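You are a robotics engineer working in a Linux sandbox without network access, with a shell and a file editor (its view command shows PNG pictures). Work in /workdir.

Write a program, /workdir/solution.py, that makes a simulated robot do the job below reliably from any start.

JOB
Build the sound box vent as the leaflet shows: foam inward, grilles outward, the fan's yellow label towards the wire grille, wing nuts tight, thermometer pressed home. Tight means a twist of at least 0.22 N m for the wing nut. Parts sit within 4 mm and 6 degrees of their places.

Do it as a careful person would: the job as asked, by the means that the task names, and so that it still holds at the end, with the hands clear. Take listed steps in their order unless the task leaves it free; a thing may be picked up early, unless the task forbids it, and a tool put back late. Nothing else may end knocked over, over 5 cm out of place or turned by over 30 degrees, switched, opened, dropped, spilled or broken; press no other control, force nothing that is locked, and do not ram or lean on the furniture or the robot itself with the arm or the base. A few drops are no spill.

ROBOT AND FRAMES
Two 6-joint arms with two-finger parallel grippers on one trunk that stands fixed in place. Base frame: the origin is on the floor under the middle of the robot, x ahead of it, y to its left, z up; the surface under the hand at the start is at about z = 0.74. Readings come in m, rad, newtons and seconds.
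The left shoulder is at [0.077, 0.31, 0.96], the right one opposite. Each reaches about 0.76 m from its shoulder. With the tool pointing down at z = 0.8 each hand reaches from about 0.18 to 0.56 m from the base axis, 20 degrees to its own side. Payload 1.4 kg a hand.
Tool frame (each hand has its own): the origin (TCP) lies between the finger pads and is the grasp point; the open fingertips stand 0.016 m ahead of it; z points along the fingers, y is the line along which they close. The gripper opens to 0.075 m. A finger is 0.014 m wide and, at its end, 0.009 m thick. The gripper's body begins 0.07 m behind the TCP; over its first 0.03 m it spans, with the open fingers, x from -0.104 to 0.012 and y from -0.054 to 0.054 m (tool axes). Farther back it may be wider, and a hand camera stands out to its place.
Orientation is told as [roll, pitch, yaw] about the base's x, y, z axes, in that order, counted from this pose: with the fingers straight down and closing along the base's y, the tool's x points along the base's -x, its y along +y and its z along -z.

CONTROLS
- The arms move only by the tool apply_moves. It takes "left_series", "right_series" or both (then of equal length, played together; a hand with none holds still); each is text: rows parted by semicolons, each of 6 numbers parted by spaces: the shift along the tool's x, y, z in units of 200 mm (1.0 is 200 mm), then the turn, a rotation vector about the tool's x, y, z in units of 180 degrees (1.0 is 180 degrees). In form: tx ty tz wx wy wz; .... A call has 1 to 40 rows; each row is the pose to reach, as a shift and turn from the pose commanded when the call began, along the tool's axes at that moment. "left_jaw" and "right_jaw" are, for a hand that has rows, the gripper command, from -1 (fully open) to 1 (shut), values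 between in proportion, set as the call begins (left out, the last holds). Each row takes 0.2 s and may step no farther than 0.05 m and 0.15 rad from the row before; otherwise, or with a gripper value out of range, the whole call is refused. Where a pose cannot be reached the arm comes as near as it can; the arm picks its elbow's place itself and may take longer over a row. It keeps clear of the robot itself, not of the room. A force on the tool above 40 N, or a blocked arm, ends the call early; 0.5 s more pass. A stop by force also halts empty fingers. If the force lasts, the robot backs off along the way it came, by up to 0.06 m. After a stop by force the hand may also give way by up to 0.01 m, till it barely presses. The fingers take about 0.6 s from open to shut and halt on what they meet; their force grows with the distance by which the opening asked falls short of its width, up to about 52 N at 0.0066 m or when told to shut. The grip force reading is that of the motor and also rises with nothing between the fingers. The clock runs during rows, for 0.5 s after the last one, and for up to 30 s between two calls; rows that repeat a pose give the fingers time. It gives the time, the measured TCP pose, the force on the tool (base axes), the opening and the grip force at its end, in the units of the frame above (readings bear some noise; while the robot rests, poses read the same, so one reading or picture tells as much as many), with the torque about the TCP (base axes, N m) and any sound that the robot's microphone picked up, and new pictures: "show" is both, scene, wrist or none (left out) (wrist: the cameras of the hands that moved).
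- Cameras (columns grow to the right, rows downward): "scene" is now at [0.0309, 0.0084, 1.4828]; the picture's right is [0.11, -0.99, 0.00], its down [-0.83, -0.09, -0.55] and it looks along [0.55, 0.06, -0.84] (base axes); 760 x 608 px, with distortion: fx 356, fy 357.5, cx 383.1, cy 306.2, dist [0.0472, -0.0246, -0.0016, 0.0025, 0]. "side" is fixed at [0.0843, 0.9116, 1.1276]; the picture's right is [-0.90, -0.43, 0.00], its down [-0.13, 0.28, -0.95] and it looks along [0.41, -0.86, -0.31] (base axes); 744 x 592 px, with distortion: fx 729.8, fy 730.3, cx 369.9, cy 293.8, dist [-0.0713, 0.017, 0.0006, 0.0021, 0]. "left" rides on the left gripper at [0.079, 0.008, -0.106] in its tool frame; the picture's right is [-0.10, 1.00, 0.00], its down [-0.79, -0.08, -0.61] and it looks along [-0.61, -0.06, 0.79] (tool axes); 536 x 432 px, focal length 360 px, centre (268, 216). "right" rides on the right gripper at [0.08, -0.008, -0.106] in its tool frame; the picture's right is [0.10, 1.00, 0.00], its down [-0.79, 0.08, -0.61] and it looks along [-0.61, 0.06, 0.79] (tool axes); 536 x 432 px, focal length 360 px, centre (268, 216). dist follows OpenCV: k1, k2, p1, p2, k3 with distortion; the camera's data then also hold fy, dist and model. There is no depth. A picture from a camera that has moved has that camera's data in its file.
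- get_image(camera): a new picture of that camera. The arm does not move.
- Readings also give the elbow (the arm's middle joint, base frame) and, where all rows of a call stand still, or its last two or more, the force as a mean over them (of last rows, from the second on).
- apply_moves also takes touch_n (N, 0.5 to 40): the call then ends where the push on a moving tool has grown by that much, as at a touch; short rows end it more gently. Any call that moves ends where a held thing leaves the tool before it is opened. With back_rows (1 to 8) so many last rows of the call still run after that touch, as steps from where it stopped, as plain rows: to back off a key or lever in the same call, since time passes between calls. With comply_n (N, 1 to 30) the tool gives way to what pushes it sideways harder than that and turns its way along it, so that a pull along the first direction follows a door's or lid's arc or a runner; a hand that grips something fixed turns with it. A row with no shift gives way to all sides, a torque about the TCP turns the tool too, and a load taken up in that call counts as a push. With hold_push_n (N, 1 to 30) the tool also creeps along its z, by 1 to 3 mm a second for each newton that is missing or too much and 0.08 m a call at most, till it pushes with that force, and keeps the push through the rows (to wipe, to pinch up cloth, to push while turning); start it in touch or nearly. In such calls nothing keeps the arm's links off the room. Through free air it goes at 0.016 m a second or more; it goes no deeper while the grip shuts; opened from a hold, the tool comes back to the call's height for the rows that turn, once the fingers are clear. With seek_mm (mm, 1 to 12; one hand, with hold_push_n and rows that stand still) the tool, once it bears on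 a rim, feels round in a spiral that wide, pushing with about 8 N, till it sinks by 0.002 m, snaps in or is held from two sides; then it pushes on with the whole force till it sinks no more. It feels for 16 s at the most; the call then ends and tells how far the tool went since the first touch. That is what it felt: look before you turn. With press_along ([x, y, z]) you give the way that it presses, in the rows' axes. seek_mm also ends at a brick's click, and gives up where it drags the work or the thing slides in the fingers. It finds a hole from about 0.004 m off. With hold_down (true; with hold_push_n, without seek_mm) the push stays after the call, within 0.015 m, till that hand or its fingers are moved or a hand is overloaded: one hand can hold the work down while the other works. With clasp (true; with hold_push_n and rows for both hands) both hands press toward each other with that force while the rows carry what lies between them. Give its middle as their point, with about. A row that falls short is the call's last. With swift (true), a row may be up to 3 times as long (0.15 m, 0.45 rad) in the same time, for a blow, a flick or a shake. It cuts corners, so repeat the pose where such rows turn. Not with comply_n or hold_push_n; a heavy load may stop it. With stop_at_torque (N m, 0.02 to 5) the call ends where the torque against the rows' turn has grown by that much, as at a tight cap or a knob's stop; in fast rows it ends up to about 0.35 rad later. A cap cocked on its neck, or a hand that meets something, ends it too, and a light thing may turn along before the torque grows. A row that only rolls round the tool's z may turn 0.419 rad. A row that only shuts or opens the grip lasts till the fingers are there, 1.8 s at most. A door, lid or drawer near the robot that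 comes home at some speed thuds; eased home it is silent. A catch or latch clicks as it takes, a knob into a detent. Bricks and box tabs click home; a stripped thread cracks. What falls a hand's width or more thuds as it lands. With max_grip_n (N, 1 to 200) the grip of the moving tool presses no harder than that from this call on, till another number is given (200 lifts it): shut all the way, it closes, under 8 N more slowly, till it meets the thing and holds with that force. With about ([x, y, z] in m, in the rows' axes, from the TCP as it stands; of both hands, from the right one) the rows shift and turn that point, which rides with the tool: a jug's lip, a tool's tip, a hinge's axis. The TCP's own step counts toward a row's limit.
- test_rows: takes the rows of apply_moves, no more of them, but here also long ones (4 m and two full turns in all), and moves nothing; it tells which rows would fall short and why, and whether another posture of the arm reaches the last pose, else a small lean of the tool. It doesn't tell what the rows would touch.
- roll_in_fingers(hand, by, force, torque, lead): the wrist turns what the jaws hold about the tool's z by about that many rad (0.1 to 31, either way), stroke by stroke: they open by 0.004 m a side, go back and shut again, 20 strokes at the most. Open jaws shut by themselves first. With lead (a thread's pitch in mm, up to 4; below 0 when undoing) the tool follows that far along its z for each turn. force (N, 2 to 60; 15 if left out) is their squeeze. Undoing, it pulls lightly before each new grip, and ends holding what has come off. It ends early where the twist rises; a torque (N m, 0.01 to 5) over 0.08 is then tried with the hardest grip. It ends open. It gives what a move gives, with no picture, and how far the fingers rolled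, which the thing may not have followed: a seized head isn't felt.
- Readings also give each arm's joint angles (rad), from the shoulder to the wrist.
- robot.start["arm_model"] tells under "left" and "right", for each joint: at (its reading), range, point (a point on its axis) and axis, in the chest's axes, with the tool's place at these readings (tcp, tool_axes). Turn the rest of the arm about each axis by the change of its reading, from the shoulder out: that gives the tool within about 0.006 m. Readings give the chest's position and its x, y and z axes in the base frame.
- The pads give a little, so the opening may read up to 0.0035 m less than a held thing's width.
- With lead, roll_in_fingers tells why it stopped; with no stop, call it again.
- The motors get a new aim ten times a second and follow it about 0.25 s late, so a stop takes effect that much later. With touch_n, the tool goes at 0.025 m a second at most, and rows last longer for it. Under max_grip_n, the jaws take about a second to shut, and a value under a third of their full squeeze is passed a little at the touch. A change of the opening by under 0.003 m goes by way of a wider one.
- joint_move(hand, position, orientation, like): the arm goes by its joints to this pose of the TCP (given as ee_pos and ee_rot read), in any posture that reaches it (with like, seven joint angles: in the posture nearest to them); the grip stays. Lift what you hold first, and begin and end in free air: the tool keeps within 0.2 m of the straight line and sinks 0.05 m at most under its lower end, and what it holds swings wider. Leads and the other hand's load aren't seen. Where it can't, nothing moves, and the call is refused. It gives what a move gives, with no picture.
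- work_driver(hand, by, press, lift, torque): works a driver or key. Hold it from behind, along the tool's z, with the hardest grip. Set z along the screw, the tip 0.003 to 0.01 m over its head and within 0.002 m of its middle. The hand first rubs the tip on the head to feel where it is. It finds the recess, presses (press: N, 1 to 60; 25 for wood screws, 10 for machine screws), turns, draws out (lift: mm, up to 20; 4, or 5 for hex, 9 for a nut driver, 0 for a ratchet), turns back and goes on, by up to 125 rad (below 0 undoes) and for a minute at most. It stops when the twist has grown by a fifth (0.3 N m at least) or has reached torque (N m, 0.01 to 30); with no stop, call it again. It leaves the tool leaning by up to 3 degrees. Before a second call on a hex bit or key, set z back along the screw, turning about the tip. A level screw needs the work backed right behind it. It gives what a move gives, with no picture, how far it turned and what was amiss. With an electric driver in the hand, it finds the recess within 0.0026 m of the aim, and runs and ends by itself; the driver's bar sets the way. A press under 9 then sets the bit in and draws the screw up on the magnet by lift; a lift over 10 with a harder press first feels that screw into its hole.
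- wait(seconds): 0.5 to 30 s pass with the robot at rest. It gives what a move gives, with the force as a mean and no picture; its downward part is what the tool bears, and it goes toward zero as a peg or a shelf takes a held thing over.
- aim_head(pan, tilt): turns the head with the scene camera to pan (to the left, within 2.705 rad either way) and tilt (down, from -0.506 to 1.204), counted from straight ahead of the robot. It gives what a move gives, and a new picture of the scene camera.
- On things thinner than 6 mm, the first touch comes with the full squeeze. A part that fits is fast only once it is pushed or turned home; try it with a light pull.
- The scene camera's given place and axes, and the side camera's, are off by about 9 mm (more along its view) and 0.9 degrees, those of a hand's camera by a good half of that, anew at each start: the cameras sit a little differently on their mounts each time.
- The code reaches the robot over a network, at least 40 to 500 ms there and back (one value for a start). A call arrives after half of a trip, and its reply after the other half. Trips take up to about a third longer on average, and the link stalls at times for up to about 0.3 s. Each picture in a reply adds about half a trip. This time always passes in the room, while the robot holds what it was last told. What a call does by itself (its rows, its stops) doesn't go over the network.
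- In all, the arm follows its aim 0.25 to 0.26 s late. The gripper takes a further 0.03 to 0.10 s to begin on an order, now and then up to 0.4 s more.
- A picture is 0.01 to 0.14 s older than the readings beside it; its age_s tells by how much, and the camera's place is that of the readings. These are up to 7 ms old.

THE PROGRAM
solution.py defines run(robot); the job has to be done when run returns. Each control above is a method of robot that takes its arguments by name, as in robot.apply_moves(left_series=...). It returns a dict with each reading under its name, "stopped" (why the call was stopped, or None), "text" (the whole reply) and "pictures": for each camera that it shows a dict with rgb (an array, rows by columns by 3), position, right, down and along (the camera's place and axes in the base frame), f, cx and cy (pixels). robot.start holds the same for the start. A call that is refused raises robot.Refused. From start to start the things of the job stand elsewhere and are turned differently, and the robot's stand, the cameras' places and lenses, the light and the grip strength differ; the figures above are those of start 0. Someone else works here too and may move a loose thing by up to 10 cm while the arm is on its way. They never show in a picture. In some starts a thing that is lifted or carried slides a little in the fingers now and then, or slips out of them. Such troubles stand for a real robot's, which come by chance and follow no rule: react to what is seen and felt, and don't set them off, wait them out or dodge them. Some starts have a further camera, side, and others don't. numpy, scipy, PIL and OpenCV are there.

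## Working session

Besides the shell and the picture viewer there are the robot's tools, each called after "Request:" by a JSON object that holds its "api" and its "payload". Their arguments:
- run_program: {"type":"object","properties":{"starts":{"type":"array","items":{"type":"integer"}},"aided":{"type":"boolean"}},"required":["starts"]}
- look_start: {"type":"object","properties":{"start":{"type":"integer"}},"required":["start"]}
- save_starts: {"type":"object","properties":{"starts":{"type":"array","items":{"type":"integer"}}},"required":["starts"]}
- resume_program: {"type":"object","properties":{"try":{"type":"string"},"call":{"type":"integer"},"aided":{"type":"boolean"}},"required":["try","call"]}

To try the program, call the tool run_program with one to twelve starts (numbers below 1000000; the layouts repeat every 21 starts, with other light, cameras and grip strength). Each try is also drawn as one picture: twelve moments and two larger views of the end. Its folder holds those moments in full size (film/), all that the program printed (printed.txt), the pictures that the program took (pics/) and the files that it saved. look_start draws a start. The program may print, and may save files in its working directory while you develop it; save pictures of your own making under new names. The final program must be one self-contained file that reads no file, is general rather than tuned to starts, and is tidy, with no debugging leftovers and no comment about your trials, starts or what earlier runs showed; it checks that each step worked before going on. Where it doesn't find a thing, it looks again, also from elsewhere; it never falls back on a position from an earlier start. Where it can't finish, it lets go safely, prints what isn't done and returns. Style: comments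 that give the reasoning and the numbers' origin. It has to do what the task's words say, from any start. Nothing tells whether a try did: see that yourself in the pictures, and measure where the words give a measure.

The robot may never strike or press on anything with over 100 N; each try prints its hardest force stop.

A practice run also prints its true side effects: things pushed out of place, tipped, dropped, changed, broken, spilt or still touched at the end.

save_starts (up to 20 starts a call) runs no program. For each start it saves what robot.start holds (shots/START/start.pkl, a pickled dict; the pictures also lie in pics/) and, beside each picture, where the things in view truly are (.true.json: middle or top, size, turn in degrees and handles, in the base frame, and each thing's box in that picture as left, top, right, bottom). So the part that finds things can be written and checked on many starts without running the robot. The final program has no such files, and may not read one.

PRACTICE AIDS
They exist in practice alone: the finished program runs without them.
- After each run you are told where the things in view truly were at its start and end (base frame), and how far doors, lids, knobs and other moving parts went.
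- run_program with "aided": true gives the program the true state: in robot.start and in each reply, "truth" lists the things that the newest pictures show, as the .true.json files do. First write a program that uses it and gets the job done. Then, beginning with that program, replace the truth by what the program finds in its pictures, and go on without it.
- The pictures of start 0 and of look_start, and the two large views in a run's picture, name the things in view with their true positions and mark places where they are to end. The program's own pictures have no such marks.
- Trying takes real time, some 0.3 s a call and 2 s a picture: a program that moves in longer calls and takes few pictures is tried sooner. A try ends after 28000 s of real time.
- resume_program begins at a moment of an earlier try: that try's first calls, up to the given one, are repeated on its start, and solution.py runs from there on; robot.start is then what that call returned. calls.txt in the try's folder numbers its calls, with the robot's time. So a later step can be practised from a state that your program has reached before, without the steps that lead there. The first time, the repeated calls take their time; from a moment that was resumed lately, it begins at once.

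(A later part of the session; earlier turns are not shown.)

```bash
cd /workdir; cat dev/k0.py dev/k1.py
```

```text
import collections
import functools
import itertools
import math

import cv2
import numpy as np
from scipy.spatial import ConvexHull
from scipy.spatial.transform import Rotation

DEG = math.pi / 180
DOWN = np.diag([-1.0, 1.0, -1.0])
SIDE = {"left": 1.0, "right": -1.0}


def unit(v):
    v = np.asarray(v, float)
    return v / np.maximum(np.linalg.norm(v, axis=-1, keepdims=True), 1e-12)


def turn(axis, angle):
    """Rotation matrices about a coordinate axis (0, 1, 2), for any array of angles."""
    angle = np.asarray(angle, float)
    i, j = (axis + 1) % 3, (axis + 2) % 3
    R = np.zeros(angle.shape + (3, 3))
    R[..., axis, axis] = 1
    R[..., i, i] = R[..., j, j] = np.cos(angle)
    R[..., j, i] = np.sin(angle)
    R[..., i, j] = -R[..., j, i]
    return R


def rotvec(R):
    return Rotation.from_matrix(R).as_rotvec()


def pose(p=(0, 0, 0), R=None):
    p = np.asarray(p, float)
    R = np.eye(3) if R is None else np.asarray(R, float)
    T = np.zeros(np.broadcast_shapes(p.shape[:-1], R.shape[:-2]) + (4, 4))
    T[..., :3, :3], T[..., :3, 3], T[..., 3, 3] = R, p, 1
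    return T


def flat_pose(x, y, z, yaw):
    return pose(np.stack(np.broadcast_arrays(x, y, z), -1), turn(2, yaw))


def up(height):
    return flat_pose(0, 0, height, 0)


def inv(T):
    Rt = np.swapaxes(T[..., :3, :3], -1, -2)
    return pose(-(Rt @ T[..., :3, 3:])[..., 0], Rt)


def carry(T, P):
    """Points P (n, 3) moved by the pose or poses T."""
    return np.asarray(P, float) @ np.swapaxes(T[..., :3, :3], -1, -2) + (T[..., None, :3, 3] if np.ndim(P) > 1 else T[..., :3, 3])


def nudge(d):
    """The pose for a shift d[:3] and a rotation vector d[3:]."""
    d = np.asarray(d, float)
    return pose(d[..., :3], Rotation.from_rotvec(d[..., 3:]).as_matrix())


def gap(A, B):
    """Shift and rotation vector that lead from A to B, in A's axes."""
    D = inv(A) @ B
    return np.concatenate([D[..., :3, 3], rotvec(D[..., :3, :3])], -1)


def yaw_of(T):
    return math.atan2(T[1, 0], T[0, 0])


def wrap(a, period=2 * math.pi):
    return (a + period / 2) % period - period / 2


def tool_pose(p, pitch=0.0, yaw=0.0, roll=0.0):
    return pose(p, turn(2, yaw) @ turn(1, pitch) @ turn(0, roll) @ DOWN)


# Links and joint ranges as robot.start["arm_model"] gives them. The joint vector used here is
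# (azimuth, shoulder, elbow, wrist pitch, wrist roll, tool spin), with the same signs for both arms.
UPPER, FORE, FORE_BEND = 0.264, math.hypot(0.245, 0.06), math.atan2(0.06, 0.245)
WRIST, TCP_OFFSET = 0.074, np.array([0.044, 0.0, 0.1663])
JOINT_AXES = [2, 1, 1, 1, 0, 2]
Q_LOW = np.array([-2.5, -1.535, FORE_BEND + 0.05, -1.535, -1.535, -2.059])
Q_HIGH = np.array([2.5, 2.059, 3.054, 1.535, 1.535, 2.059])


def arm_root(hand):
    return np.array([0.06, 0.3 * SIDE[hand], 0.96])


def arm_links(hand, q):
    """Each link's pose on the one before it, and the tool's on the last, for joint vectors q."""
    q = np.asarray(q, float)
    return [pose(arm_root(hand), turn(2, q[..., 0])),
            pose([0.02, 0, 0], turn(1, q[..., 1])),
            pose([0, 0, UPPER], turn(1, q[..., 2] - math.pi / 2 - FORE_BEND)),
            pose([FORE, 0, 0], turn(1, q[..., 3] - math.pi / 2 + FORE_BEND)),
            pose([0, 0, -WRIST], turn(0, q[..., 4])),
            pose([0, 0, 0], turn(2, q[..., 5])),
            pose(DOWN @ TCP_OFFSET, DOWN)]


def chain(hand, q):
    return list(itertools.accumulate(arm_links(hand, q), np.matmul))


def fk(hand, q):
    return chain(hand, q)[-1]


def ik(hand, T, offsets=0.0):
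    """Joint vectors (elbow up, less the offsets) for tool poses T, and the least room to a joint's end (rad)."""
    R = T[..., :3, :3]
    w = T[..., :3, 3] - R @ TCP_OFFSET - arm_root(hand)
    az = np.arctan2(w[..., 1], w[..., 0])
    M = turn(2, -az) @ R @ DOWN
    tilt = np.arctan2(M[..., 0, 2], M[..., 2, 2])
    roll = -np.arcsin(np.clip(M[..., 1, 2], -1, 1))
    spin = np.arctan2(M[..., 1, 0], M[..., 1, 1])
    r = np.hypot(w[..., 0], w[..., 1]) - 0.02 + WRIST * np.sin(tilt)
    h = w[..., 2] + WRIST * np.cos(tilt)
    c = (r * r + h * h - UPPER ** 2 - FORE ** 2) / (2 * UPPER * FORE)
    fold = np.arccos(np.clip(c, -1, 1))
    q2 = np.arctan2(r, h) - np.arctan2(FORE * np.sin(fold), UPPER + FORE * np.cos(fold))
    q3 = fold + FORE_BEND
    q = np.stack([az, q2, q3, tilt - q2 - q3 + math.pi, roll, spin], -1) - offsets
    room = np.minimum(q - Q_LOW, Q_HIGH - q)
    room[..., 2] = np.minimum(0.4 * (q[..., 2] - FORE_BEND - 0.1) - np.maximum(c - 1, 0), Q_HIGH[2] - q3)
    return q, room.min(-1)


# ---------------------------------------------------------------------------------------------
# Shapes: every thing is a few convex solids, each of one material.

GREEN, WOOD, SLOT, DARK, BLUE, METAL, YELLOW, HOLE, PAPER, DIAL, CHROME, OTHER = range(12)
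MM = 1e-3


def box(material, x, y, z):
    """A solid between the given limits (mm); a single number is a size about zero."""
    x, y, z = (v if isinstance(v, tuple) else (-v / 2, v / 2) for v in (x, y, z))
    return material, np.array([[a, b, c] for a in x for b in y for c in z], float)


def rod(material, diameter, span, at=(0, 0), axis=2, sides=16):
    """A cylinder along a coordinate axis, as a prism of the same mean width (mm)."""
    a = (np.arange(sides) + 0.5) * 2 * math.pi / sides
    r = diameter / 2 * (math.pi / sides) / math.sin(math.pi / sides)
    ring = np.stack([at[0] + r * np.cos(a), at[1] + r * np.sin(a)], 1)
    return material, np.vstack([np.insert(ring, axis, s, 1) for s in span])


class Shape:
    def __init__(self, *solids):
        planes, edges, faces, self.first = [], [], [], []
        self.solids = solids
        for material, corners in solids:
            hull = ConvexHull(corners * MM)
            eq = hull.equations
            self.first.append(sum(map(len, planes)))
            planes.append(eq[np.unique(eq.round(5), axis=0, return_index=True)[1]])
            for i, triangle in enumerate(hull.simplices):
                faces.append([*hull.points[triangle], eq[i, :3], [material] * 3])
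                for k, j in enumerate(hull.neighbors[i]):
                    if j > i and eq[i, :3] @ eq[j, :3] < 0.9999:
                        edges.append([*hull.points[np.delete(triangle, k)], eq[i, :3], eq[j, :3]])
        self.material = np.repeat([m for m, _ in solids], [len(p) for p in planes])
        self.planes, self.edges = np.vstack(planes), np.array(edges)
        self.corners = np.vstack([c for _, c in solids]) * MM
        self.centre = (self.corners.min(0) + self.corners.max(0)) / 2
        self.radius = np.linalg.norm(self.corners - self.centre, axis=1).max()
        self.faces = np.array(faces)
        # For keeping clear, each solid but the mere markings counts as the box around it.
        limits = np.array([(c.min(0), c.max(0)) for _, c in solids if np.ptp(c, axis=0).min() > 1.6]) * MM
        self.frames, self.halves = pose(limits.mean(1)), (limits[:, 1] - limits[:, 0]) / 2

    def spots(self):
        """Points strewn over the outside: place, normal, material, and the area each stands for."""
        f, n = self.faces, np.arange(520) + 0.5
        area = np.linalg.norm(np.cross(f[:, 1] - f[:, 0], f[:, 2] - f[:, 0]), axis=1) / 2
        # Small faces get more than their share, since they tell most about a pose.
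        share = area ** 0.7 / (area ** 0.7).sum()
        pick = np.searchsorted(np.cumsum(share), n / len(n))
        f, area = f[pick], (area / share / len(n))[pick]
        u, v = np.sqrt(n * 0.7548777 % 1)[:, None], (n * 0.5698403 % 1)[:, None]
        points = f[:, 0] + u * (f[:, 1] - f[:, 0] + v * (f[:, 2] - f[:, 1]))
        out = self.distance(points + 1e-5 * f[:, 3]) > 0
        return points[out], f[out, 3], f[out, 4, 0].astype(int), area[out]

    def seams(self):
        """Points strewn along the edges: place, direction, and the normals of the two faces."""
        e, n = self.edges, (np.arange(200) + 0.5) / 200
        length = np.linalg.norm(e[:, 1] - e[:, 0], axis=1)
        e = e[np.searchsorted(np.cumsum(length) / length.sum(), n)]
        points = e[:, 0] + (e[:, 1] - e[:, 0]) * (n * 123.607 % 1)[:, None]
        out = self.distance(points + 1e-5 * (e[:, 2] + e[:, 3])) > 0
        return points[out], unit(e[:, 1] - e[:, 0])[out], e[out, 2], e[out, 3]

    def moved(self, T):
        return [(material, carry(T, corners * MM) / MM) for material, corners in self.solids]

    def cast(self, origin, rays):
        """How far along each ray the shape is met (inf if not), and on which of its planes."""
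        with np.errstate(divide="ignore", invalid="ignore"):
            slope = rays @ self.planes[:, :3].T
            t = -(self.planes[:, :3] @ origin + self.planes[:, 3]) / slope
        entry = np.where(slope < 0, t, -np.inf)
        enter = np.maximum.reduceat(entry, self.first, axis=1)
        leave = np.minimum.reduceat(np.where(slope >= 0, t, np.inf), self.first, axis=1)
        far = np.where((enter < leave) & (enter > 0), enter, np.inf).min(1)
        return far, (entry == far[:, None]).argmax(1)

    def distance(self, points):
        """Distance of points from the shape: below zero inside, and never overstated."""
        return np.maximum.reduceat(points @ self.planes[:, :3].T + self.planes[:, 3], self.first, axis=-1).min(-1)


# ---------------------------------------------------------------------------------------------
# What is believed about the room: a tree of poses with one covariance (a Kalman filter).

def spread(xy, z, tilt, yaw):
    """Standard deviations of a pose, from millimetres and degrees."""
    return np.array([xy * MM, xy * MM, z * MM, tilt * DEG, tilt * DEG, yaw * DEG])


class Node:
    """A pose: the parent's, times a known part (read), times an estimated part (T)."""

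    def __init__(self, world, name, parent=None, T=None, sigma=None, shape=None):
        self.world, self.name, self.shape, self.read = world, name, shape, np.eye(4)
        self.slots = np.arange(6) + len(world.cov)
        world.cov = np.pad(world.cov, (0, 6))
        world.nodes.append(self)
        self.put(parent, np.eye(4) if T is None else T, np.zeros(6) if sigma is None else sigma)

    def put(self, parent, T, sigma, level=False):
        self.parent, self.T = parent, np.array(T)
        self.world.cov[self.slots, :] = self.world.cov[:, self.slots] = 0
        self.loosen(sigma, level)

    def loosen(self, sigma, level=False):
        """Add doubt, along the node's own axes or (level) along the base's."""
        R = np.kron(np.eye(2), self.pose[:3, :3].T if level else np.eye(3)) * sigma
        self.world.cov[np.ix_(self.slots, self.slots)] += R @ R.T

    def fade(self, keep, sigma):
        """Forget part of an error that comes and goes, such as play in the gears."""
        self.T = nudge(keep * gap(np.eye(4), self.T))
        self.world.cov[self.slots, :] *= keep
        self.world.cov[:, self.slots] *= keep
        self.loosen(sigma * math.sqrt(1 - keep ** 2))

    def hang(self, parent, sigma):
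        """Make the node ride with another parent, where it stands now."""
        self.put(parent, inv(parent.pose) @ self.pose if parent else self.pose, sigma)

    @property
    def pose(self):
        return (self.parent.pose if self.parent else np.eye(4)) @ self.read @ self.T

    @property
    def line(self):
        return [self] + (self.parent.line if self.parent else [])


def soft(x):
    return 0.5 + 0.5 * np.tanh(x / 2)


class Picture:
    """A picture, its camera's node and, for each pixel, how well it suits each material."""

    def __init__(self, data, camera):
        self.camera, self.rgb = camera, cv2.GaussianBlur(data["rgb"].astype(np.float32), (0, 0), 0.6)
        self.f = np.array([data["f"], data.get("fy", data["f"])])
        self.c = np.array([data["cx"], data["cy"]]) - 0.5
        self.dist = np.array(data.get("dist", np.zeros(5)))
        self.size = np.array(self.rgb.shape[1::-1])
        # Ratios of the colour channels tell the materials apart at any brightness; the limits lie
        # midway between the materials' mean ratios, which colour casts shift by about 0.06.
        logs = np.log(self.rgb + 8)
        bright, red, blue = logs.mean(2), logs[..., 0] - logs[..., 1], logs[..., 2] - logs[..., 1]
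        suits = np.ones(red.shape + (OTHER + 1,), np.float32)
        # The table's own ratio (about -0.3) sets its limit, since chrome mirrors up to half of that green.
        green = red[(red < -0.12) & (blue < 0.02) & (bright > 4)]
        table = np.median(np.append(green, np.full(2000, -0.27)))
        suits[..., GREEN] = soft((table + 0.14 - red) / 0.025) * soft((0.02 - blue) / 0.03)
        suits[..., BLUE] = soft((-red - 0.12) / 0.03) * soft((blue - 0.15) / 0.03)
        suits[..., YELLOW] = soft((-blue - 0.75) / 0.07)
        glare = soft((self.rgb[..., 0] - 248) / 2)
        suits[..., WOOD] = soft((red - blue - 0.19 + 0.1 * glare) / 0.028) * soft((red + 0.03) / 0.025) * (1 - suits[..., YELLOW])
        grey = np.clip(1 - suits[..., [GREEN, BLUE, YELLOW, WOOD]].sum(2), 0, 1)
        suits[..., WOOD] = np.maximum(suits[..., WOOD], 0.7 * glare * soft((red - blue - 0.02) / 0.01))
        suits[..., SLOT] = np.maximum(suits[..., WOOD], grey)
        suits[..., DARK] = np.maximum(grey * soft((math.log(88) - bright) / 0.09), soft((math.log(42) - bright) / 0.09))
        suits[..., METAL] = grey * soft((bright - math.log(72)) / 0.12)
        suits[..., PAPER] = grey * soft((bright - math.log(150)) / 0.08)
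        suits[..., DIAL] = (1 - suits[..., GREEN]) * soft((bright - math.log(95)) / 0.1)
        suits[..., CHROME] = np.maximum(grey, 0.45 * suits[..., GREEN])
        # Beyond the table, and on the robot, most is grey.
        self.unknown = 0.45 + 0.5 * np.clip(grey - suits[..., PAPER], 0, 1)
        self.edge_maps = {}
        self.suits = suits

    def pixels(self, points):
        """Pixels of points given in the camera's axes."""
        p = points[..., :2] / np.maximum(points[..., 2:], 1e-3)
        if self.dist.any():
            k1, k2, p1, p2, k3 = self.dist
            x, y = p[..., 0], p[..., 1]
            r2 = np.minimum(x * x + y * y, 2.5)
            k = 1 + r2 * (k1 + r2 * (k2 + r2 * k3))
            p = np.stack([x * k + 2 * p1 * x * y + p2 * (r2 + 2 * x * x),
                          y * k + 2 * p2 * x * y + p1 * (r2 + 2 * y * y)], -1)
        return p * self.f + self.c

    def project(self, points):
        return self.pixels(carry(inv(self.camera.pose), points))

    def rays(self, pixels):
        """Directions (base frame) through pixels, scaled to a depth of one."""
        p = np.concatenate([(pixels - self.c) / self.f, np.ones(pixels.shape[:-1] + (1,))], -1)
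        for _ in range(4 * self.dist.any()):
            p[..., :2] += (pixels - self.pixels(p)) / self.f
        return p @ self.camera.pose[:3, :3].T

    def edges(self, reach):
        """For six directions: how much more of an edge lies within reach of each pixel than is usual around it."""
< truncated lines 340-402 >
...= [self.nodes.index(thing)] * len(e)
        ends, owner = np.vstack(ends), np.array(owner)
        span = np.linalg.norm(np.diff(picture.project(ends), axis=1)[:, 0], axis=1)
        count = np.clip(np.ceil(span / spacing), 1, 40).astype(int)
        edge = np.repeat(np.arange(len(ends)), count)
        share = (np.arange(len(edge)) - np.repeat(np.cumsum(count) - count, count) + 0.5) / count[edge]
        way = ends[edge, 1] - ends[edge, 0]
        X = ends[edge, 0] + share[:, None] * way
        pixel, depth = picture.project(X), (X - C[:3, 3]) @ C[:3, 2]
        along = unit(picture.project(X + 1e-3 * way) - pixel)
        across = along[:, ::-1] * [1, -1]
        keep = picture.inside(pixel) & (depth > 0.03)
        s = dict(X=X, pixel=pixel, depth=depth, along=along, across=across, edge=edge, owner=owner[edge],
                 length=np.minimum(span / count, spacing)[edge])
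        s = {k: v[keep] for k, v in s.items()}
        sides = s["pixel"] + np.array([-0.8, 0.8, -2.4, 2.4])[:, None, None] * s["across"]
        found = [v.reshape((4, -1) + v.shape[1:]) for v in self.cast(C[:3, 3], picture.rays(sides).reshape(-1, 3))]
        far, who, material, normal = (v[:2] for v in found)
        step = far - s["depth"]
        seen = (step > -0.004 - 0.01 * s["depth"]).all(0) & (who == s["owner"]).any(0)
        apart = (material[0] != material[1]) | ((normal[0] * normal[1]).sum(1) < 0.6) | (step.max(0) > 0.02)
        # An edge within one material, or before something unknown, often does not show; nor does a sliver's colour.
        sliver = material != found[2][2:]
        plain = np.where(material[0] == material[1], 0.25, np.where((material >= CHROME).any(0), 0.6, 1.0))
        s.update(material=material.T, up=normal[..., 2].T, plain=plain * np.where(sliver.any(0), 0.3, 1), sliver=sliver.T)
        return {k: v[seen & apart] for k, v in s.items()}

    def slopes(self, picture, s):
        """How many pixels each outline point moves across its edge for each unknown of the filter."""
        C = picture.camera.pose
        push = np.stack([((picture.project(s["X"] + 1e-5 * e) - s["pixel"]) * s["across"]).sum(1) for e in np.eye(3)], 1) * 1e5
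        J = np.zeros((len(push), len(self.cov)))
        rides = {}
        for number in np.unique(s["owner"]):
            for node in self.nodes[number].line:
                rides[node] = rides.get(node, 0) + 1.0 * (s["owner"] == number)
        for node in picture.camera.line:
            rides[node] = rides.get(node, 0) - np.ones(len(push))
        for node, sign in rides.items():
            T = node.pose
            J[:, node.slots] = sign[:, None] * np.hstack([push @ T[:3, :3], np.cross(s["X"] - T[:3, 3], push) @ T[:3, :3]])
        return J

    def shift(self, change):
        for node in self.nodes:
            if change[node.slots].any():
                node.T = node.T @ nudge(change[node.slots])


# Rough brightness of each material's upper faces; upright faces are about two thirds as bright.
SHADE = np.array([110, 180, 90, 50, 90, 0, 170, 55, 230, 0, 0, 0])


def edge_peaks(picture, s, reach, most=6):
    """The likeliest places (pixels across the edge) and their strengths for each outline point."""
    offsets = np.arange(-2 * reach - 4, 2 * reach + 5) / 2
    line = s["pixel"][:, None] + offsets[:, None] * s["across"][:, None]
    tap = (s["along"] * s["length"][:, None] / 3)[:, None]
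    profile = sum(cv2.remap(picture.rgb, (line + k * tap).astype(np.float32), None, cv2.INTER_CUBIC,
                            borderMode=cv2.BORDER_REPLICATE) for k in (-1, 0, 1)) / 3
    rise = (profile[:, 6:-2] - profile[:, 2:-6])
    steep = np.sqrt((rise ** 2).mean(2))
    light = (profile[:, 6:-2] + profile[:, 2:-6]).mean(2) / 2 + 30
    suits = [np.maximum(picture.suit(part, s["material"][:, k, None]), 0.5 * s["sliver"][:, k, None])
             for k, part in enumerate((line[:, :-8], line[:, 8:]))]
    contrast = np.maximum(steep, 0.6 * np.sqrt(((profile[:, 8:] - profile[:, :-8]) ** 2).mean(2))) / light
    strength = (1 - np.exp(-(contrast / 0.1) ** 2)) * (0.12 + 0.88 * suits[0]) * (0.12 + 0.88 * suits[1])
    shade = SHADE[s["material"]] * (0.67 + 0.33 * np.clip(s["up"], 0, 1))
    brighter = np.where(shade.min(1) > 0, np.log((shade[:, 1] + 1) / (shade[:, 0] + 1)), 0)
    wrong_way = rise.mean(2) * brighter[:, None] < 0
    strength *= np.where(wrong_way, np.exp(-(brighter[:, None] / 0.4) ** 2), 1) * picture.inside(line[:, 4:-4], 1)
    a, b, c = steep[:, :-2], steep[:, 1:-1], steep[:, 2:]
    strength = np.where((b >= a) & (b > c), strength[:, 1:-1], 0)
    place = offsets[5:-5] + 0.25 * (a - c) / np.minimum(a - 2 * b + c, -1e-6)
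    best = np.argsort(-strength, axis=1)[:, :most]
    strength = np.take_along_axis(strength, best, 1)
    return np.where(strength > 0, np.take_along_axis(place, best, 1), 0), strength


def settle(A, places, strength, weight, z, widths):
    """Climb from the guesses z (whitened unknowns) to the nearest good matches; return them with scores."""
    for width in widths:
        w = strength * np.exp(-0.5 * ((places - (z @ A.T)[..., None]) / width) ** 2)
        total = w.sum(-1)
        trust = total / (total + 0.12) * weight / max(width, 1.0) ** 2
        target = (w * places).sum(-1) / (total + 1e-9)
        H = (A.T * trust[:, None]) @ A + np.eye(A.shape[1])
        z = np.linalg.solve(H, ((trust * target) @ A)[..., None])[..., 0]
    w = (strength * np.exp(-0.5 * ((places - (z @ A.T)[..., None]) / widths[-1]) ** 2)).max(-1)
    return z, w, trust


def fit(world, picture, things, least=0.0, spacing=7, tries=48):
    """Match the things' edges to the picture and update the belief. Returns the share of the outline
    that was found; if that is under `least`, the belief stays as it was."""
    before = [node.T for node in world.nodes]
    values, vectors = np.linalg.eigh(world.cov)
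    L = vectors[:, values > 1e-14] * np.sqrt(values[values > 1e-14])
    state, share = np.zeros(L.shape[1]), 0.0
    for stage in range(3):
        s = world.outline(picture, things, spacing)
        if s["length"].sum() < 30:
            share = 0.0
            break
        # Only the few directions that this picture depends on are searched.
        U, gains, V = np.linalg.svd(world.slopes(picture, s) @ L, full_matrices=False)
        V = V[gains > 0.05 * math.sqrt(len(U)) / 4]
        A = U[:, :len(V)] * gains[:len(V)]
        z0 = V @ state
        sigma = np.sqrt((A ** 2).sum(1).mean())
        reach = int(np.clip(2.5 * sigma + 4, 6, 45 if stage == 0 else 10 if stage == 1 else 6))
        places, strength = edge_peaks(picture, s, reach)
        places = places + (A @ z0)[:, None]
        # Points of one edge share their errors (0.5 px of blur, 0.25 mm of shape), so long edges count less.
        run = np.bincount(s["edge"], s["length"])[s["edge"]]
        noise = 0.5 ** 2 + (0.25 * MM * picture.f[0] / s["depth"]) ** 2
        worth = s["plain"] * s["length"] / np.sqrt(12 * np.maximum(run, 12))
        if stage == 0:
            z = world.random.normal(size=(tries, len(V))) * np.linspace(0, 1.4, tries)[:, None]
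            wide = np.geomspace(np.clip(sigma / 2, 1.5, 9), 1.2, 12)
        else:
            z, wide = z0[None], np.geomspace(2.5 if stage == 1 else 1.3, 1.0, 6)
        z, found, trust = settle(A, places, strength, worth / noise, z, wide)
        best = np.argmax(np.log(found + 0.12) @ worth - 0.5 * (z ** 2).sum(1))
        change = V.T @ z[best] - state
        world.shift(L @ change)
        state += change
        share = np.average(found[best], weights=s["plain"] * s["length"]) * (state @ state < 25 + 2 * len(V))
        world.last = dict(s, found=found[best], off=np.take_along_axis(places - (A @ z[best])[:, None], np.argmax(strength * np.exp(-0.5 * ((places - (A @ z[best])[:, None]) / 1.5) ** 2), 1)[:, None], 1)[:, 0], z=z[best])  # DEV
    if share <= least:
        for node, T in zip(world.nodes, before):
            node.T = T
        return share
    B = L @ V.T
    world.cov -= B @ (np.eye(len(V)) - np.linalg.inv((A.T * trust[best]) @ A + np.eye(len(V)))) @ B.T
    return share


def backdrop(world, picture, thing, poses):
    """Depth, and the log-likelihood of each pixel without the thing, where it may show at these poses."""
    middle = carry(inv(picture.camera.pose), carry(poses, thing.shape.centre))
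    reach = thing.shape.radius * picture.f[0] / np.maximum(middle[:, 2:], 0.08) * 1.5
    low = np.clip((picture.pixels(middle) - reach).min(0), 0, picture.size - 4).astype(int)
    high = np.clip((picture.pixels(middle) + reach).max(0), low + 3, picture.size).astype(int)
    step = int(max(1, math.sqrt(np.prod(high - low) / 15000)))
    grid = np.stack(np.meshgrid(*(np.arange(a, b, step) + (step - 1) / 2 for a, b in zip(low, high))), -1)
    hidden = [node for node in world.nodes if thing in node.line]
    depth, _, material, _ = world.cast(picture.camera.pose[:3, 3], picture.rays(grid.reshape(-1, 2)), hidden)
    depth, material = (np.kron(v.reshape(grid.shape[:2]), np.ones((step, step), int))[:high[1] - low[1], :high[0] - low[0]]
                       for v in (depth, material))
    window = np.s_[low[1]:high[1], low[0]:high[0]]
    maps = np.zeros((2,) + picture.rgb.shape[:2], np.float32)
    suit = np.take_along_axis(picture.suits[window], material[..., None], 2)[..., 0]
    maps[0][window], maps[1][window] = depth, np.log(0.1 + np.where(material == OTHER, picture.unknown[window], suit))
    return maps


def likeness(picture, shape, poses, maps, thin=1):
    """For each pose: how much better the picture is explained with the shape there (summed over its
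    pixels), how many pixels of it should show, and the share of them that suit their material."""
    points, normals, material, area = (v[::thin] for v in shape.spots)
    points, normals = points.astype(np.float32), normals.astype(np.float32)
    result = []
    for first in range(0, len(poses), 2000):
        T = (inv(picture.camera.pose) @ poses[first:first + 2000]).astype(np.float32)
        X = carry(T, points)
        facing = -(carry(inv(T), np.zeros(3)) @ -normals.T + (points * normals).sum(1))
        which, spot = np.nonzero((facing > 0) & (X[..., 2] > 0.03))
        X, facing = X[which, spot], facing[which, spot]
        pixel = picture.pixels(X)
        x, y = np.clip(np.rint(pixel), 0, picture.size - 1).astype(int).T
        size = thin * area[spot] * facing * picture.f[0] ** 2 / X[:, 2] ** 3
        size *= picture.inside(pixel, 0) & (X[:, 2] < maps[0, y, x] + 0.006)
        suit = picture.suits[y, x, material[spot]]
        gain = np.where(np.isin(material[spot], (OTHER, HOLE)), 0, np.log(0.1 + suit) - maps[1, y, x])
        result.append([np.bincount(which, v * size, len(T)) for v in (gain, 1, suit)])
    gain, size, suited = np.hstack(result)
    return gain, size, suited / np.maximum(size, 1)


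def edginess(picture, shape, poses, maps, reach):
    """For each pose: how well the picture shows edges within reach (pixels) of the shape's own."""
    points, ways, one, two = shape.seams
    T = inv(picture.camera.pose) @ poses
    a, b = (carry(inv(T), np.zeros(3)) @ normals.T > (points * normals).sum(1) for normals in (one, two))
    which, spot = np.nonzero((a != b) | (a & ((one * two).sum(1) < 0.6)))
    X = carry(T, points)[which, spot]
    pixel = picture.pixels(X)
    along = picture.pixels(X + 1e-3 * (T[which, :3, :3] @ ways[spot, :, None])[..., 0]) - pixel
    x, y = np.clip(np.rint(pixel), 0, picture.size - 1).astype(int).T
    length = np.linalg.norm(along, axis=1) * picture.inside(pixel, 0) * (X[:, 2] < maps[0, y, x] + 0.006)
    found = picture.edges(reach)[np.rint(np.arctan2(along[:, 0], -along[:, 1]) * 6 / math.pi).astype(int) % 6, y, x]
    return np.bincount(which, found * length, len(T)) / (np.bincount(which, length, len(T)) + 1)


def distinct(shape, poses, rank, count):
    """The numbers of the best poses that differ from each other."""
    marks, rank, chosen = carry(poses, shape.centre + 0.6 * shape.radius * np.eye(3)), rank.copy(), []
    while len(chosen) < count and np.isfinite(rank.max()):
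        chosen.append(k := rank.argmax())
        # A pose's neighbours lose some rank, so that other places get their turn too.
        rank -= 0.1 * abs(rank[k]) * (np.linalg.norm((marks - marks[k]).mean(1), axis=1) < shape.radius)
        rank[np.linalg.norm(marks - marks[k], axis=2).max(1) < 0.25 * shape.radius + 0.003] = -np.inf
    return chosen


def hunt(world, picture, thing, poses, sigma, keep=3, bonus=0.0, twins=()):
    """Find a thing among many guessed poses: rank them by colour, then by edges too; improve the best by
    trial; match the best of those exactly, and last the poses that look nearly the same (twins: turns about
    its middle, in degrees). The belief is updated with the best match, whose merit is returned."""
    shape, maps = thing.shape, backdrop(world, picture, thing, poses)
    gain, size, _ = likeness(picture, shape, poses, maps, 4)
    fullest = max(size[gain.argmax()], 30)
    blur = sigma[0] * picture.f[0] / np.linalg.norm(poses[gain.argmax(), :3, 3] - picture.camera.pose[:3, 3])
    chosen = np.argsort(-gain - bonus * fullest)[:5000]
    poses, bonus = poses[chosen], np.broadcast_to(bonus, len(poses))[chosen]

    def worth(T, scale):
        gain, size, _ = likeness(picture, shape, T, maps, 2)
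        return gain + 4 * size * edginess(picture, shape, T, maps, int(np.clip(scale * blur, 1, 9)) | 1)

    chosen = distinct(shape, poses, worth(poses, 1) + bonus * fullest, 8 * keep)
    poses, bonus = poses[chosen], bonus[chosen]
    for scale in (1, 0.7, 0.4, 0.25):
        steps = world.random.normal(size=(len(poses), 30, 6)) * sigma * np.linspace(0, scale, 30)[:, None]
        middles = pose(carry(poses, shape.centre))[:, None]
        near = middles @ nudge(steps.reshape(-1, 6)).reshape(-1, 30, 4, 4) @ inv(middles) @ poses[:, None]
        rank = worth(near.reshape(-1, 4, 4), scale).reshape(-1, 30)
        poses = near[range(len(poses)), rank.argmax(1)]
    start, results = world.save(), []

    def match(T, extra):
        thing.put(None, T, 0.7 * sigma, level=True)
        share = fit(world, picture, [thing], tries=12)
        colour, seen, _ = likeness(picture, shape, thing.pose[None], maps)
        merit = (colour[0] + 4 * (share - 0.25) * seen[0]) / (seen[0] + 0.3 * fullest)
        results.append((merit + extra, extra, thing.pose, world.save(), (share, colour[0], seen[0])))
        world.restore(start)

    for k in distinct(shape, poses, rank.max(1) + bonus * fullest, keep):
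        match(poses[k], bonus[k])
    _, extra, T = max(results, key=lambda r: r[0])[:3]
    for angle in twins:
        middle = pose(carry(T, shape.centre))
        match(middle @ pose(R=turn(2, angle * DEG)) @ inv(middle) @ T, extra)
    best = max(results, key=lambda r: r[0])
    world.restore(best[3])
    world.note = best[4], [round(r[0], 2) for r in results]  # DEV
    return best[0] - best[1]
```

```bash
cd /workdir; sed -n 200,266p dev/k1.py; cat dev/k2.py
```

```text
    def edges(self, reach):
        """For six directions: how much more of an edge lies within reach of each pixel than is usual around it."""
        if reach not in self.edge_maps:
            dx, dy = (cv2.Sobel(self.rgb, -1, k, 1 - k) / 4 / (self.rgb.mean(2, keepdims=True) + 30) for k in (1, 0))
            steep, maps = (dx * dx + dy * dy).mean(2) + 1e-9, []
            for angle in np.arange(6) * math.pi / 6:
                across = ((dx * math.cos(angle) + dy * math.sin(angle)) ** 2).mean(2)
                edge = (1 - np.exp(-across / 0.1 ** 2)) * (across / steep) ** 4
                edge = cv2.blur(cv2.dilate(edge, np.ones((reach | 1,) * 2)), (reach | 1,) * 2)
                maps.append(edge - 0.7 * cv2.blur(edge, (4 * reach + 15,) * 2))
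            self.edge_maps[reach] = np.array(maps)
        return self.edge_maps[reach]

    def inside(self, pixels, margin=3):
        return ((pixels > margin) & (pixels < self.size - 1 - margin)).all(-1)

    def suit(self, pixels, material):
        i = np.clip(np.rint(pixels), 0, self.size - 1).astype(int)
        return self.suits[i[..., 1], i[..., 0], material]


class World:
    def __init__(self):
        self.nodes, self.cov = [], np.zeros((0, 0))
        self.random = np.random.default_rng(0)

    def save(self):
        return self.cov.copy(), [(node.parent, node.T) for node in self.nodes]

    def restore(self, saved):
        self.cov = saved[0].copy()
        for node, (parent, T) in zip(self.nodes, saved[1]):
            node.parent, node.T = parent, T

    def cast(self, origin, rays, without=()):
        """For rays from one point: the depth, node number, material and normal of what they meet."""
        depth, who = np.full(len(rays), np.inf), np.full(len(rays), -1)
        material, normal = np.full(len(rays), OTHER), np.zeros((len(rays), 3))
        ways = unit(rays)
        for number, node in enumerate(self.nodes):
            if node.shape is None or node in without:
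                continue
            T, shape = node.pose, node.shape
            middle = carry(T, shape.centre) - origin
            reach = middle @ middle - shape.radius ** 2
            near = np.flatnonzero(ways @ middle > (math.sqrt(reach) if reach > 0 else -np.inf))
            if len(near):
                far, plane = shape.cast(carry(inv(T), origin), rays[near] @ T[:3, :3])
                hit = far < depth[near]
                near, plane = near[hit], plane[hit]
                depth[near], who[near], material[near] = far[hit], number, shape.material[plane]
                normal[near] = shape.planes[plane, :3] @ T[:3, :3].T
        return depth, who, material, normal

    def outline(self, picture, things, spacing):
        """Points on those edges of the things that the picture should show, and what lies either side."""
        C = picture.camera.pose
        ends, owner = [], []
        for thing in things:
            T, e = thing.pose, thing.shape.edges
            front = np.einsum("ij,ikj->ik", carry(inv(T), C[:3, 3]) - e[:, 0], e[:, 2:]) > 0
            crease = (e[:, 2] * e[:, 3]).sum(1) < 0.6
            e = e[(front[:, 0] != front[:, 1]) | (front.all(1) & crease)]
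            ends.append(np.stack([carry(T, e[:, 0]), carry(T, e[:, 1])], 1))
            owner += [self.nodes.index(thing)] * len(e)
        ends, owner = np.vstack(ends), np.array(owner)
        span = np.linalg.norm(np.diff(picture.project(ends), axis=1)[:, 0], axis=1)


# ---------------------------------------------------------------------------------------------
# The kit, measured from pictures (mm). A panel's origin is the middle of its shoulder, with x along it,
# z up and its marked side (grille, foam or label) towards +y; so a seated panel's origin lies on its board.

TABLE_Z = 0.74
TALL, TAB, LID = 87, 9, 9
STUDS = [(x, y) for x in (-138, 138) for y in (-73, 73)]
STUD_TOP = 116


def slot(x, y, long, wide, across=False):
    a, b = (wide, long) if across else (long, wide)
    return box(SLOT, (x - a / 2, x + a / 2), (y - b / 2, y + b / 2), (-1, 0.02))


def panel(material, length, tab, *faces):
    return Shape(box(material, length, 12, (0, TALL)), box(material, tab, 12, (-TAB, 0)), *faces)


def wing(side):
    outline = [(5, 3), (5, 8.6), (9.6, 17.2), (16.8, 17.2), (18.7, 12.2), (15.1, 5.3), (9, 3)]
    return METAL, np.array([[side * x, y, z] for x, z in outline for y in (-1.8, 1.8)], float)


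# Where the leaflet puts each panel on the floor: x, y (mm) and the way its marked side faces (degrees of yaw).
SEATS = {"baffle": [(-52, 14, 90), (-2, -14, 90), (48, 14, 90)], "fan": [(98, 0, -90)], "filter": [(-100, 0, 90)],
         "louvre": [(-140, 0, 90)], "grille": [(140, 0, -90)], "wall": [(0, 56, 180), (0, -56, 0)]}
# How the kit comes on its rack and its tray.
RACKED = {"filter": [(0, 0, 0)], "louvre": [(-118, 0, 180)], "grille": [(118, 0, 180)],
          "wall": [(0, 115, 0), (0, 170, 0)]}
RACK_BAFFLES = [(x, 57.3, 0) for x in (-105.7, 0, 105.7)]
ON_TRAY = {kind: [(x, y, 0) for y in (82.5, 27.5, -27.5, -82.5)] for kind, x in (("buffer", -75), ("nut", -15))}
PROBE_HOLE = (72, 0)

SHAPES = {
    "floor": Shape(box(WOOD, 320, 170, (-18, 0)), slot(98, 0, 82, 27.3, True),
                   *[slot(x, y, 121.3, 13.8) for x, y, _ in SEATS["wall"]],
                   *[slot(x, y, 37.6, 13.6, True) for kind in ("baffle", "filter", "louvre", "grille") for x, y, _ in SEATS[kind]],
                   *[rod(METAL, 5.7, (0, STUD_TOP - 0.5), at, sides=8) for at in STUDS]),
    "lid": Shape(box(WOOD, 320.5, 170.5, (0.5, LID)), box(WOOD, (-49.5, 34.5), 20.4, (LID, 29)),
                 *[rod(HOLE, 8.2, (8, LID + 0.02), at, sides=8) for at in STUDS], rod(HOLE, 5.6, (8, LID + 0.02), PROBE_HOLE, sides=8)),
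    "rack": Shape(box(WOOD, 332.5, (-25, 197), (-18, 0)), *[slot(x, y, 37.6, 13.6) for x, y, _ in RACK_BAFFLES]),
    "tray": Shape(box(WOOD, 241, 231, (-37, 0))),
    "baffle": panel(WOOD, 60, 36, *[box(DARK, 58, (6 * side, 10.5 * side), (3, 85)) for side in (1, -1)]),
    "filter": panel(BLUE, 88, 36),
    "louvre": panel(WOOD, 88, 36, rod(METAL, 74, (6, 9), (0, 44), 1), rod(OTHER, 63, (-6.02, -5), (0, 44), 1)),
    "grille": panel(WOOD, 88, 36, rod(OTHER, 72, (6, 9), (0, 44), 1), rod(OTHER, 63, (-6.02, -5), (0, 44), 1)),
    "wall": panel(WOOD, 292, 120, box(DARK, 286, (6, 10.4), (2, 85))),
    "fan": Shape(box(DARK, 79.8, 24.9, (-TAB, 79.8 - TAB)), rod(YELLOW, 32, (11, 12.47), (0, 40 - TAB), 1)),
    "buffer": Shape(rod(DARK, 22, (0, 8))),
    "nut": Shape(rod(METAL, 14, (0, 9), sides=12), wing(1), wing(-1)),
    "thermometer": Shape(rod(CHROME, 39.5, (0, 11.3), sides=20), rod(DIAL, 37, (10.5, 11.32)), rod(CHROME, 4.9, (-30, 0), sides=8)),
    "leaflet": Shape(box(PAPER, 4, 414, (0, 302))),
}
# The height of each thing's origin when it stands on the table (mm).
STANDS = dict(floor=18, lid=0, rack=18, tray=38, buffer=0, nut=0, leaflet=0, fan=TAB, baffle=TAB, filter=TAB,
              louvre=TAB, grille=TAB, wall=TAB)


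LEAFLET_LEAN = 26.6 * DEG


def place(x, y, yaw=0, z=0):
    return flat_pose(x * MM, y * MM, z * MM, yaw * DEG)
```

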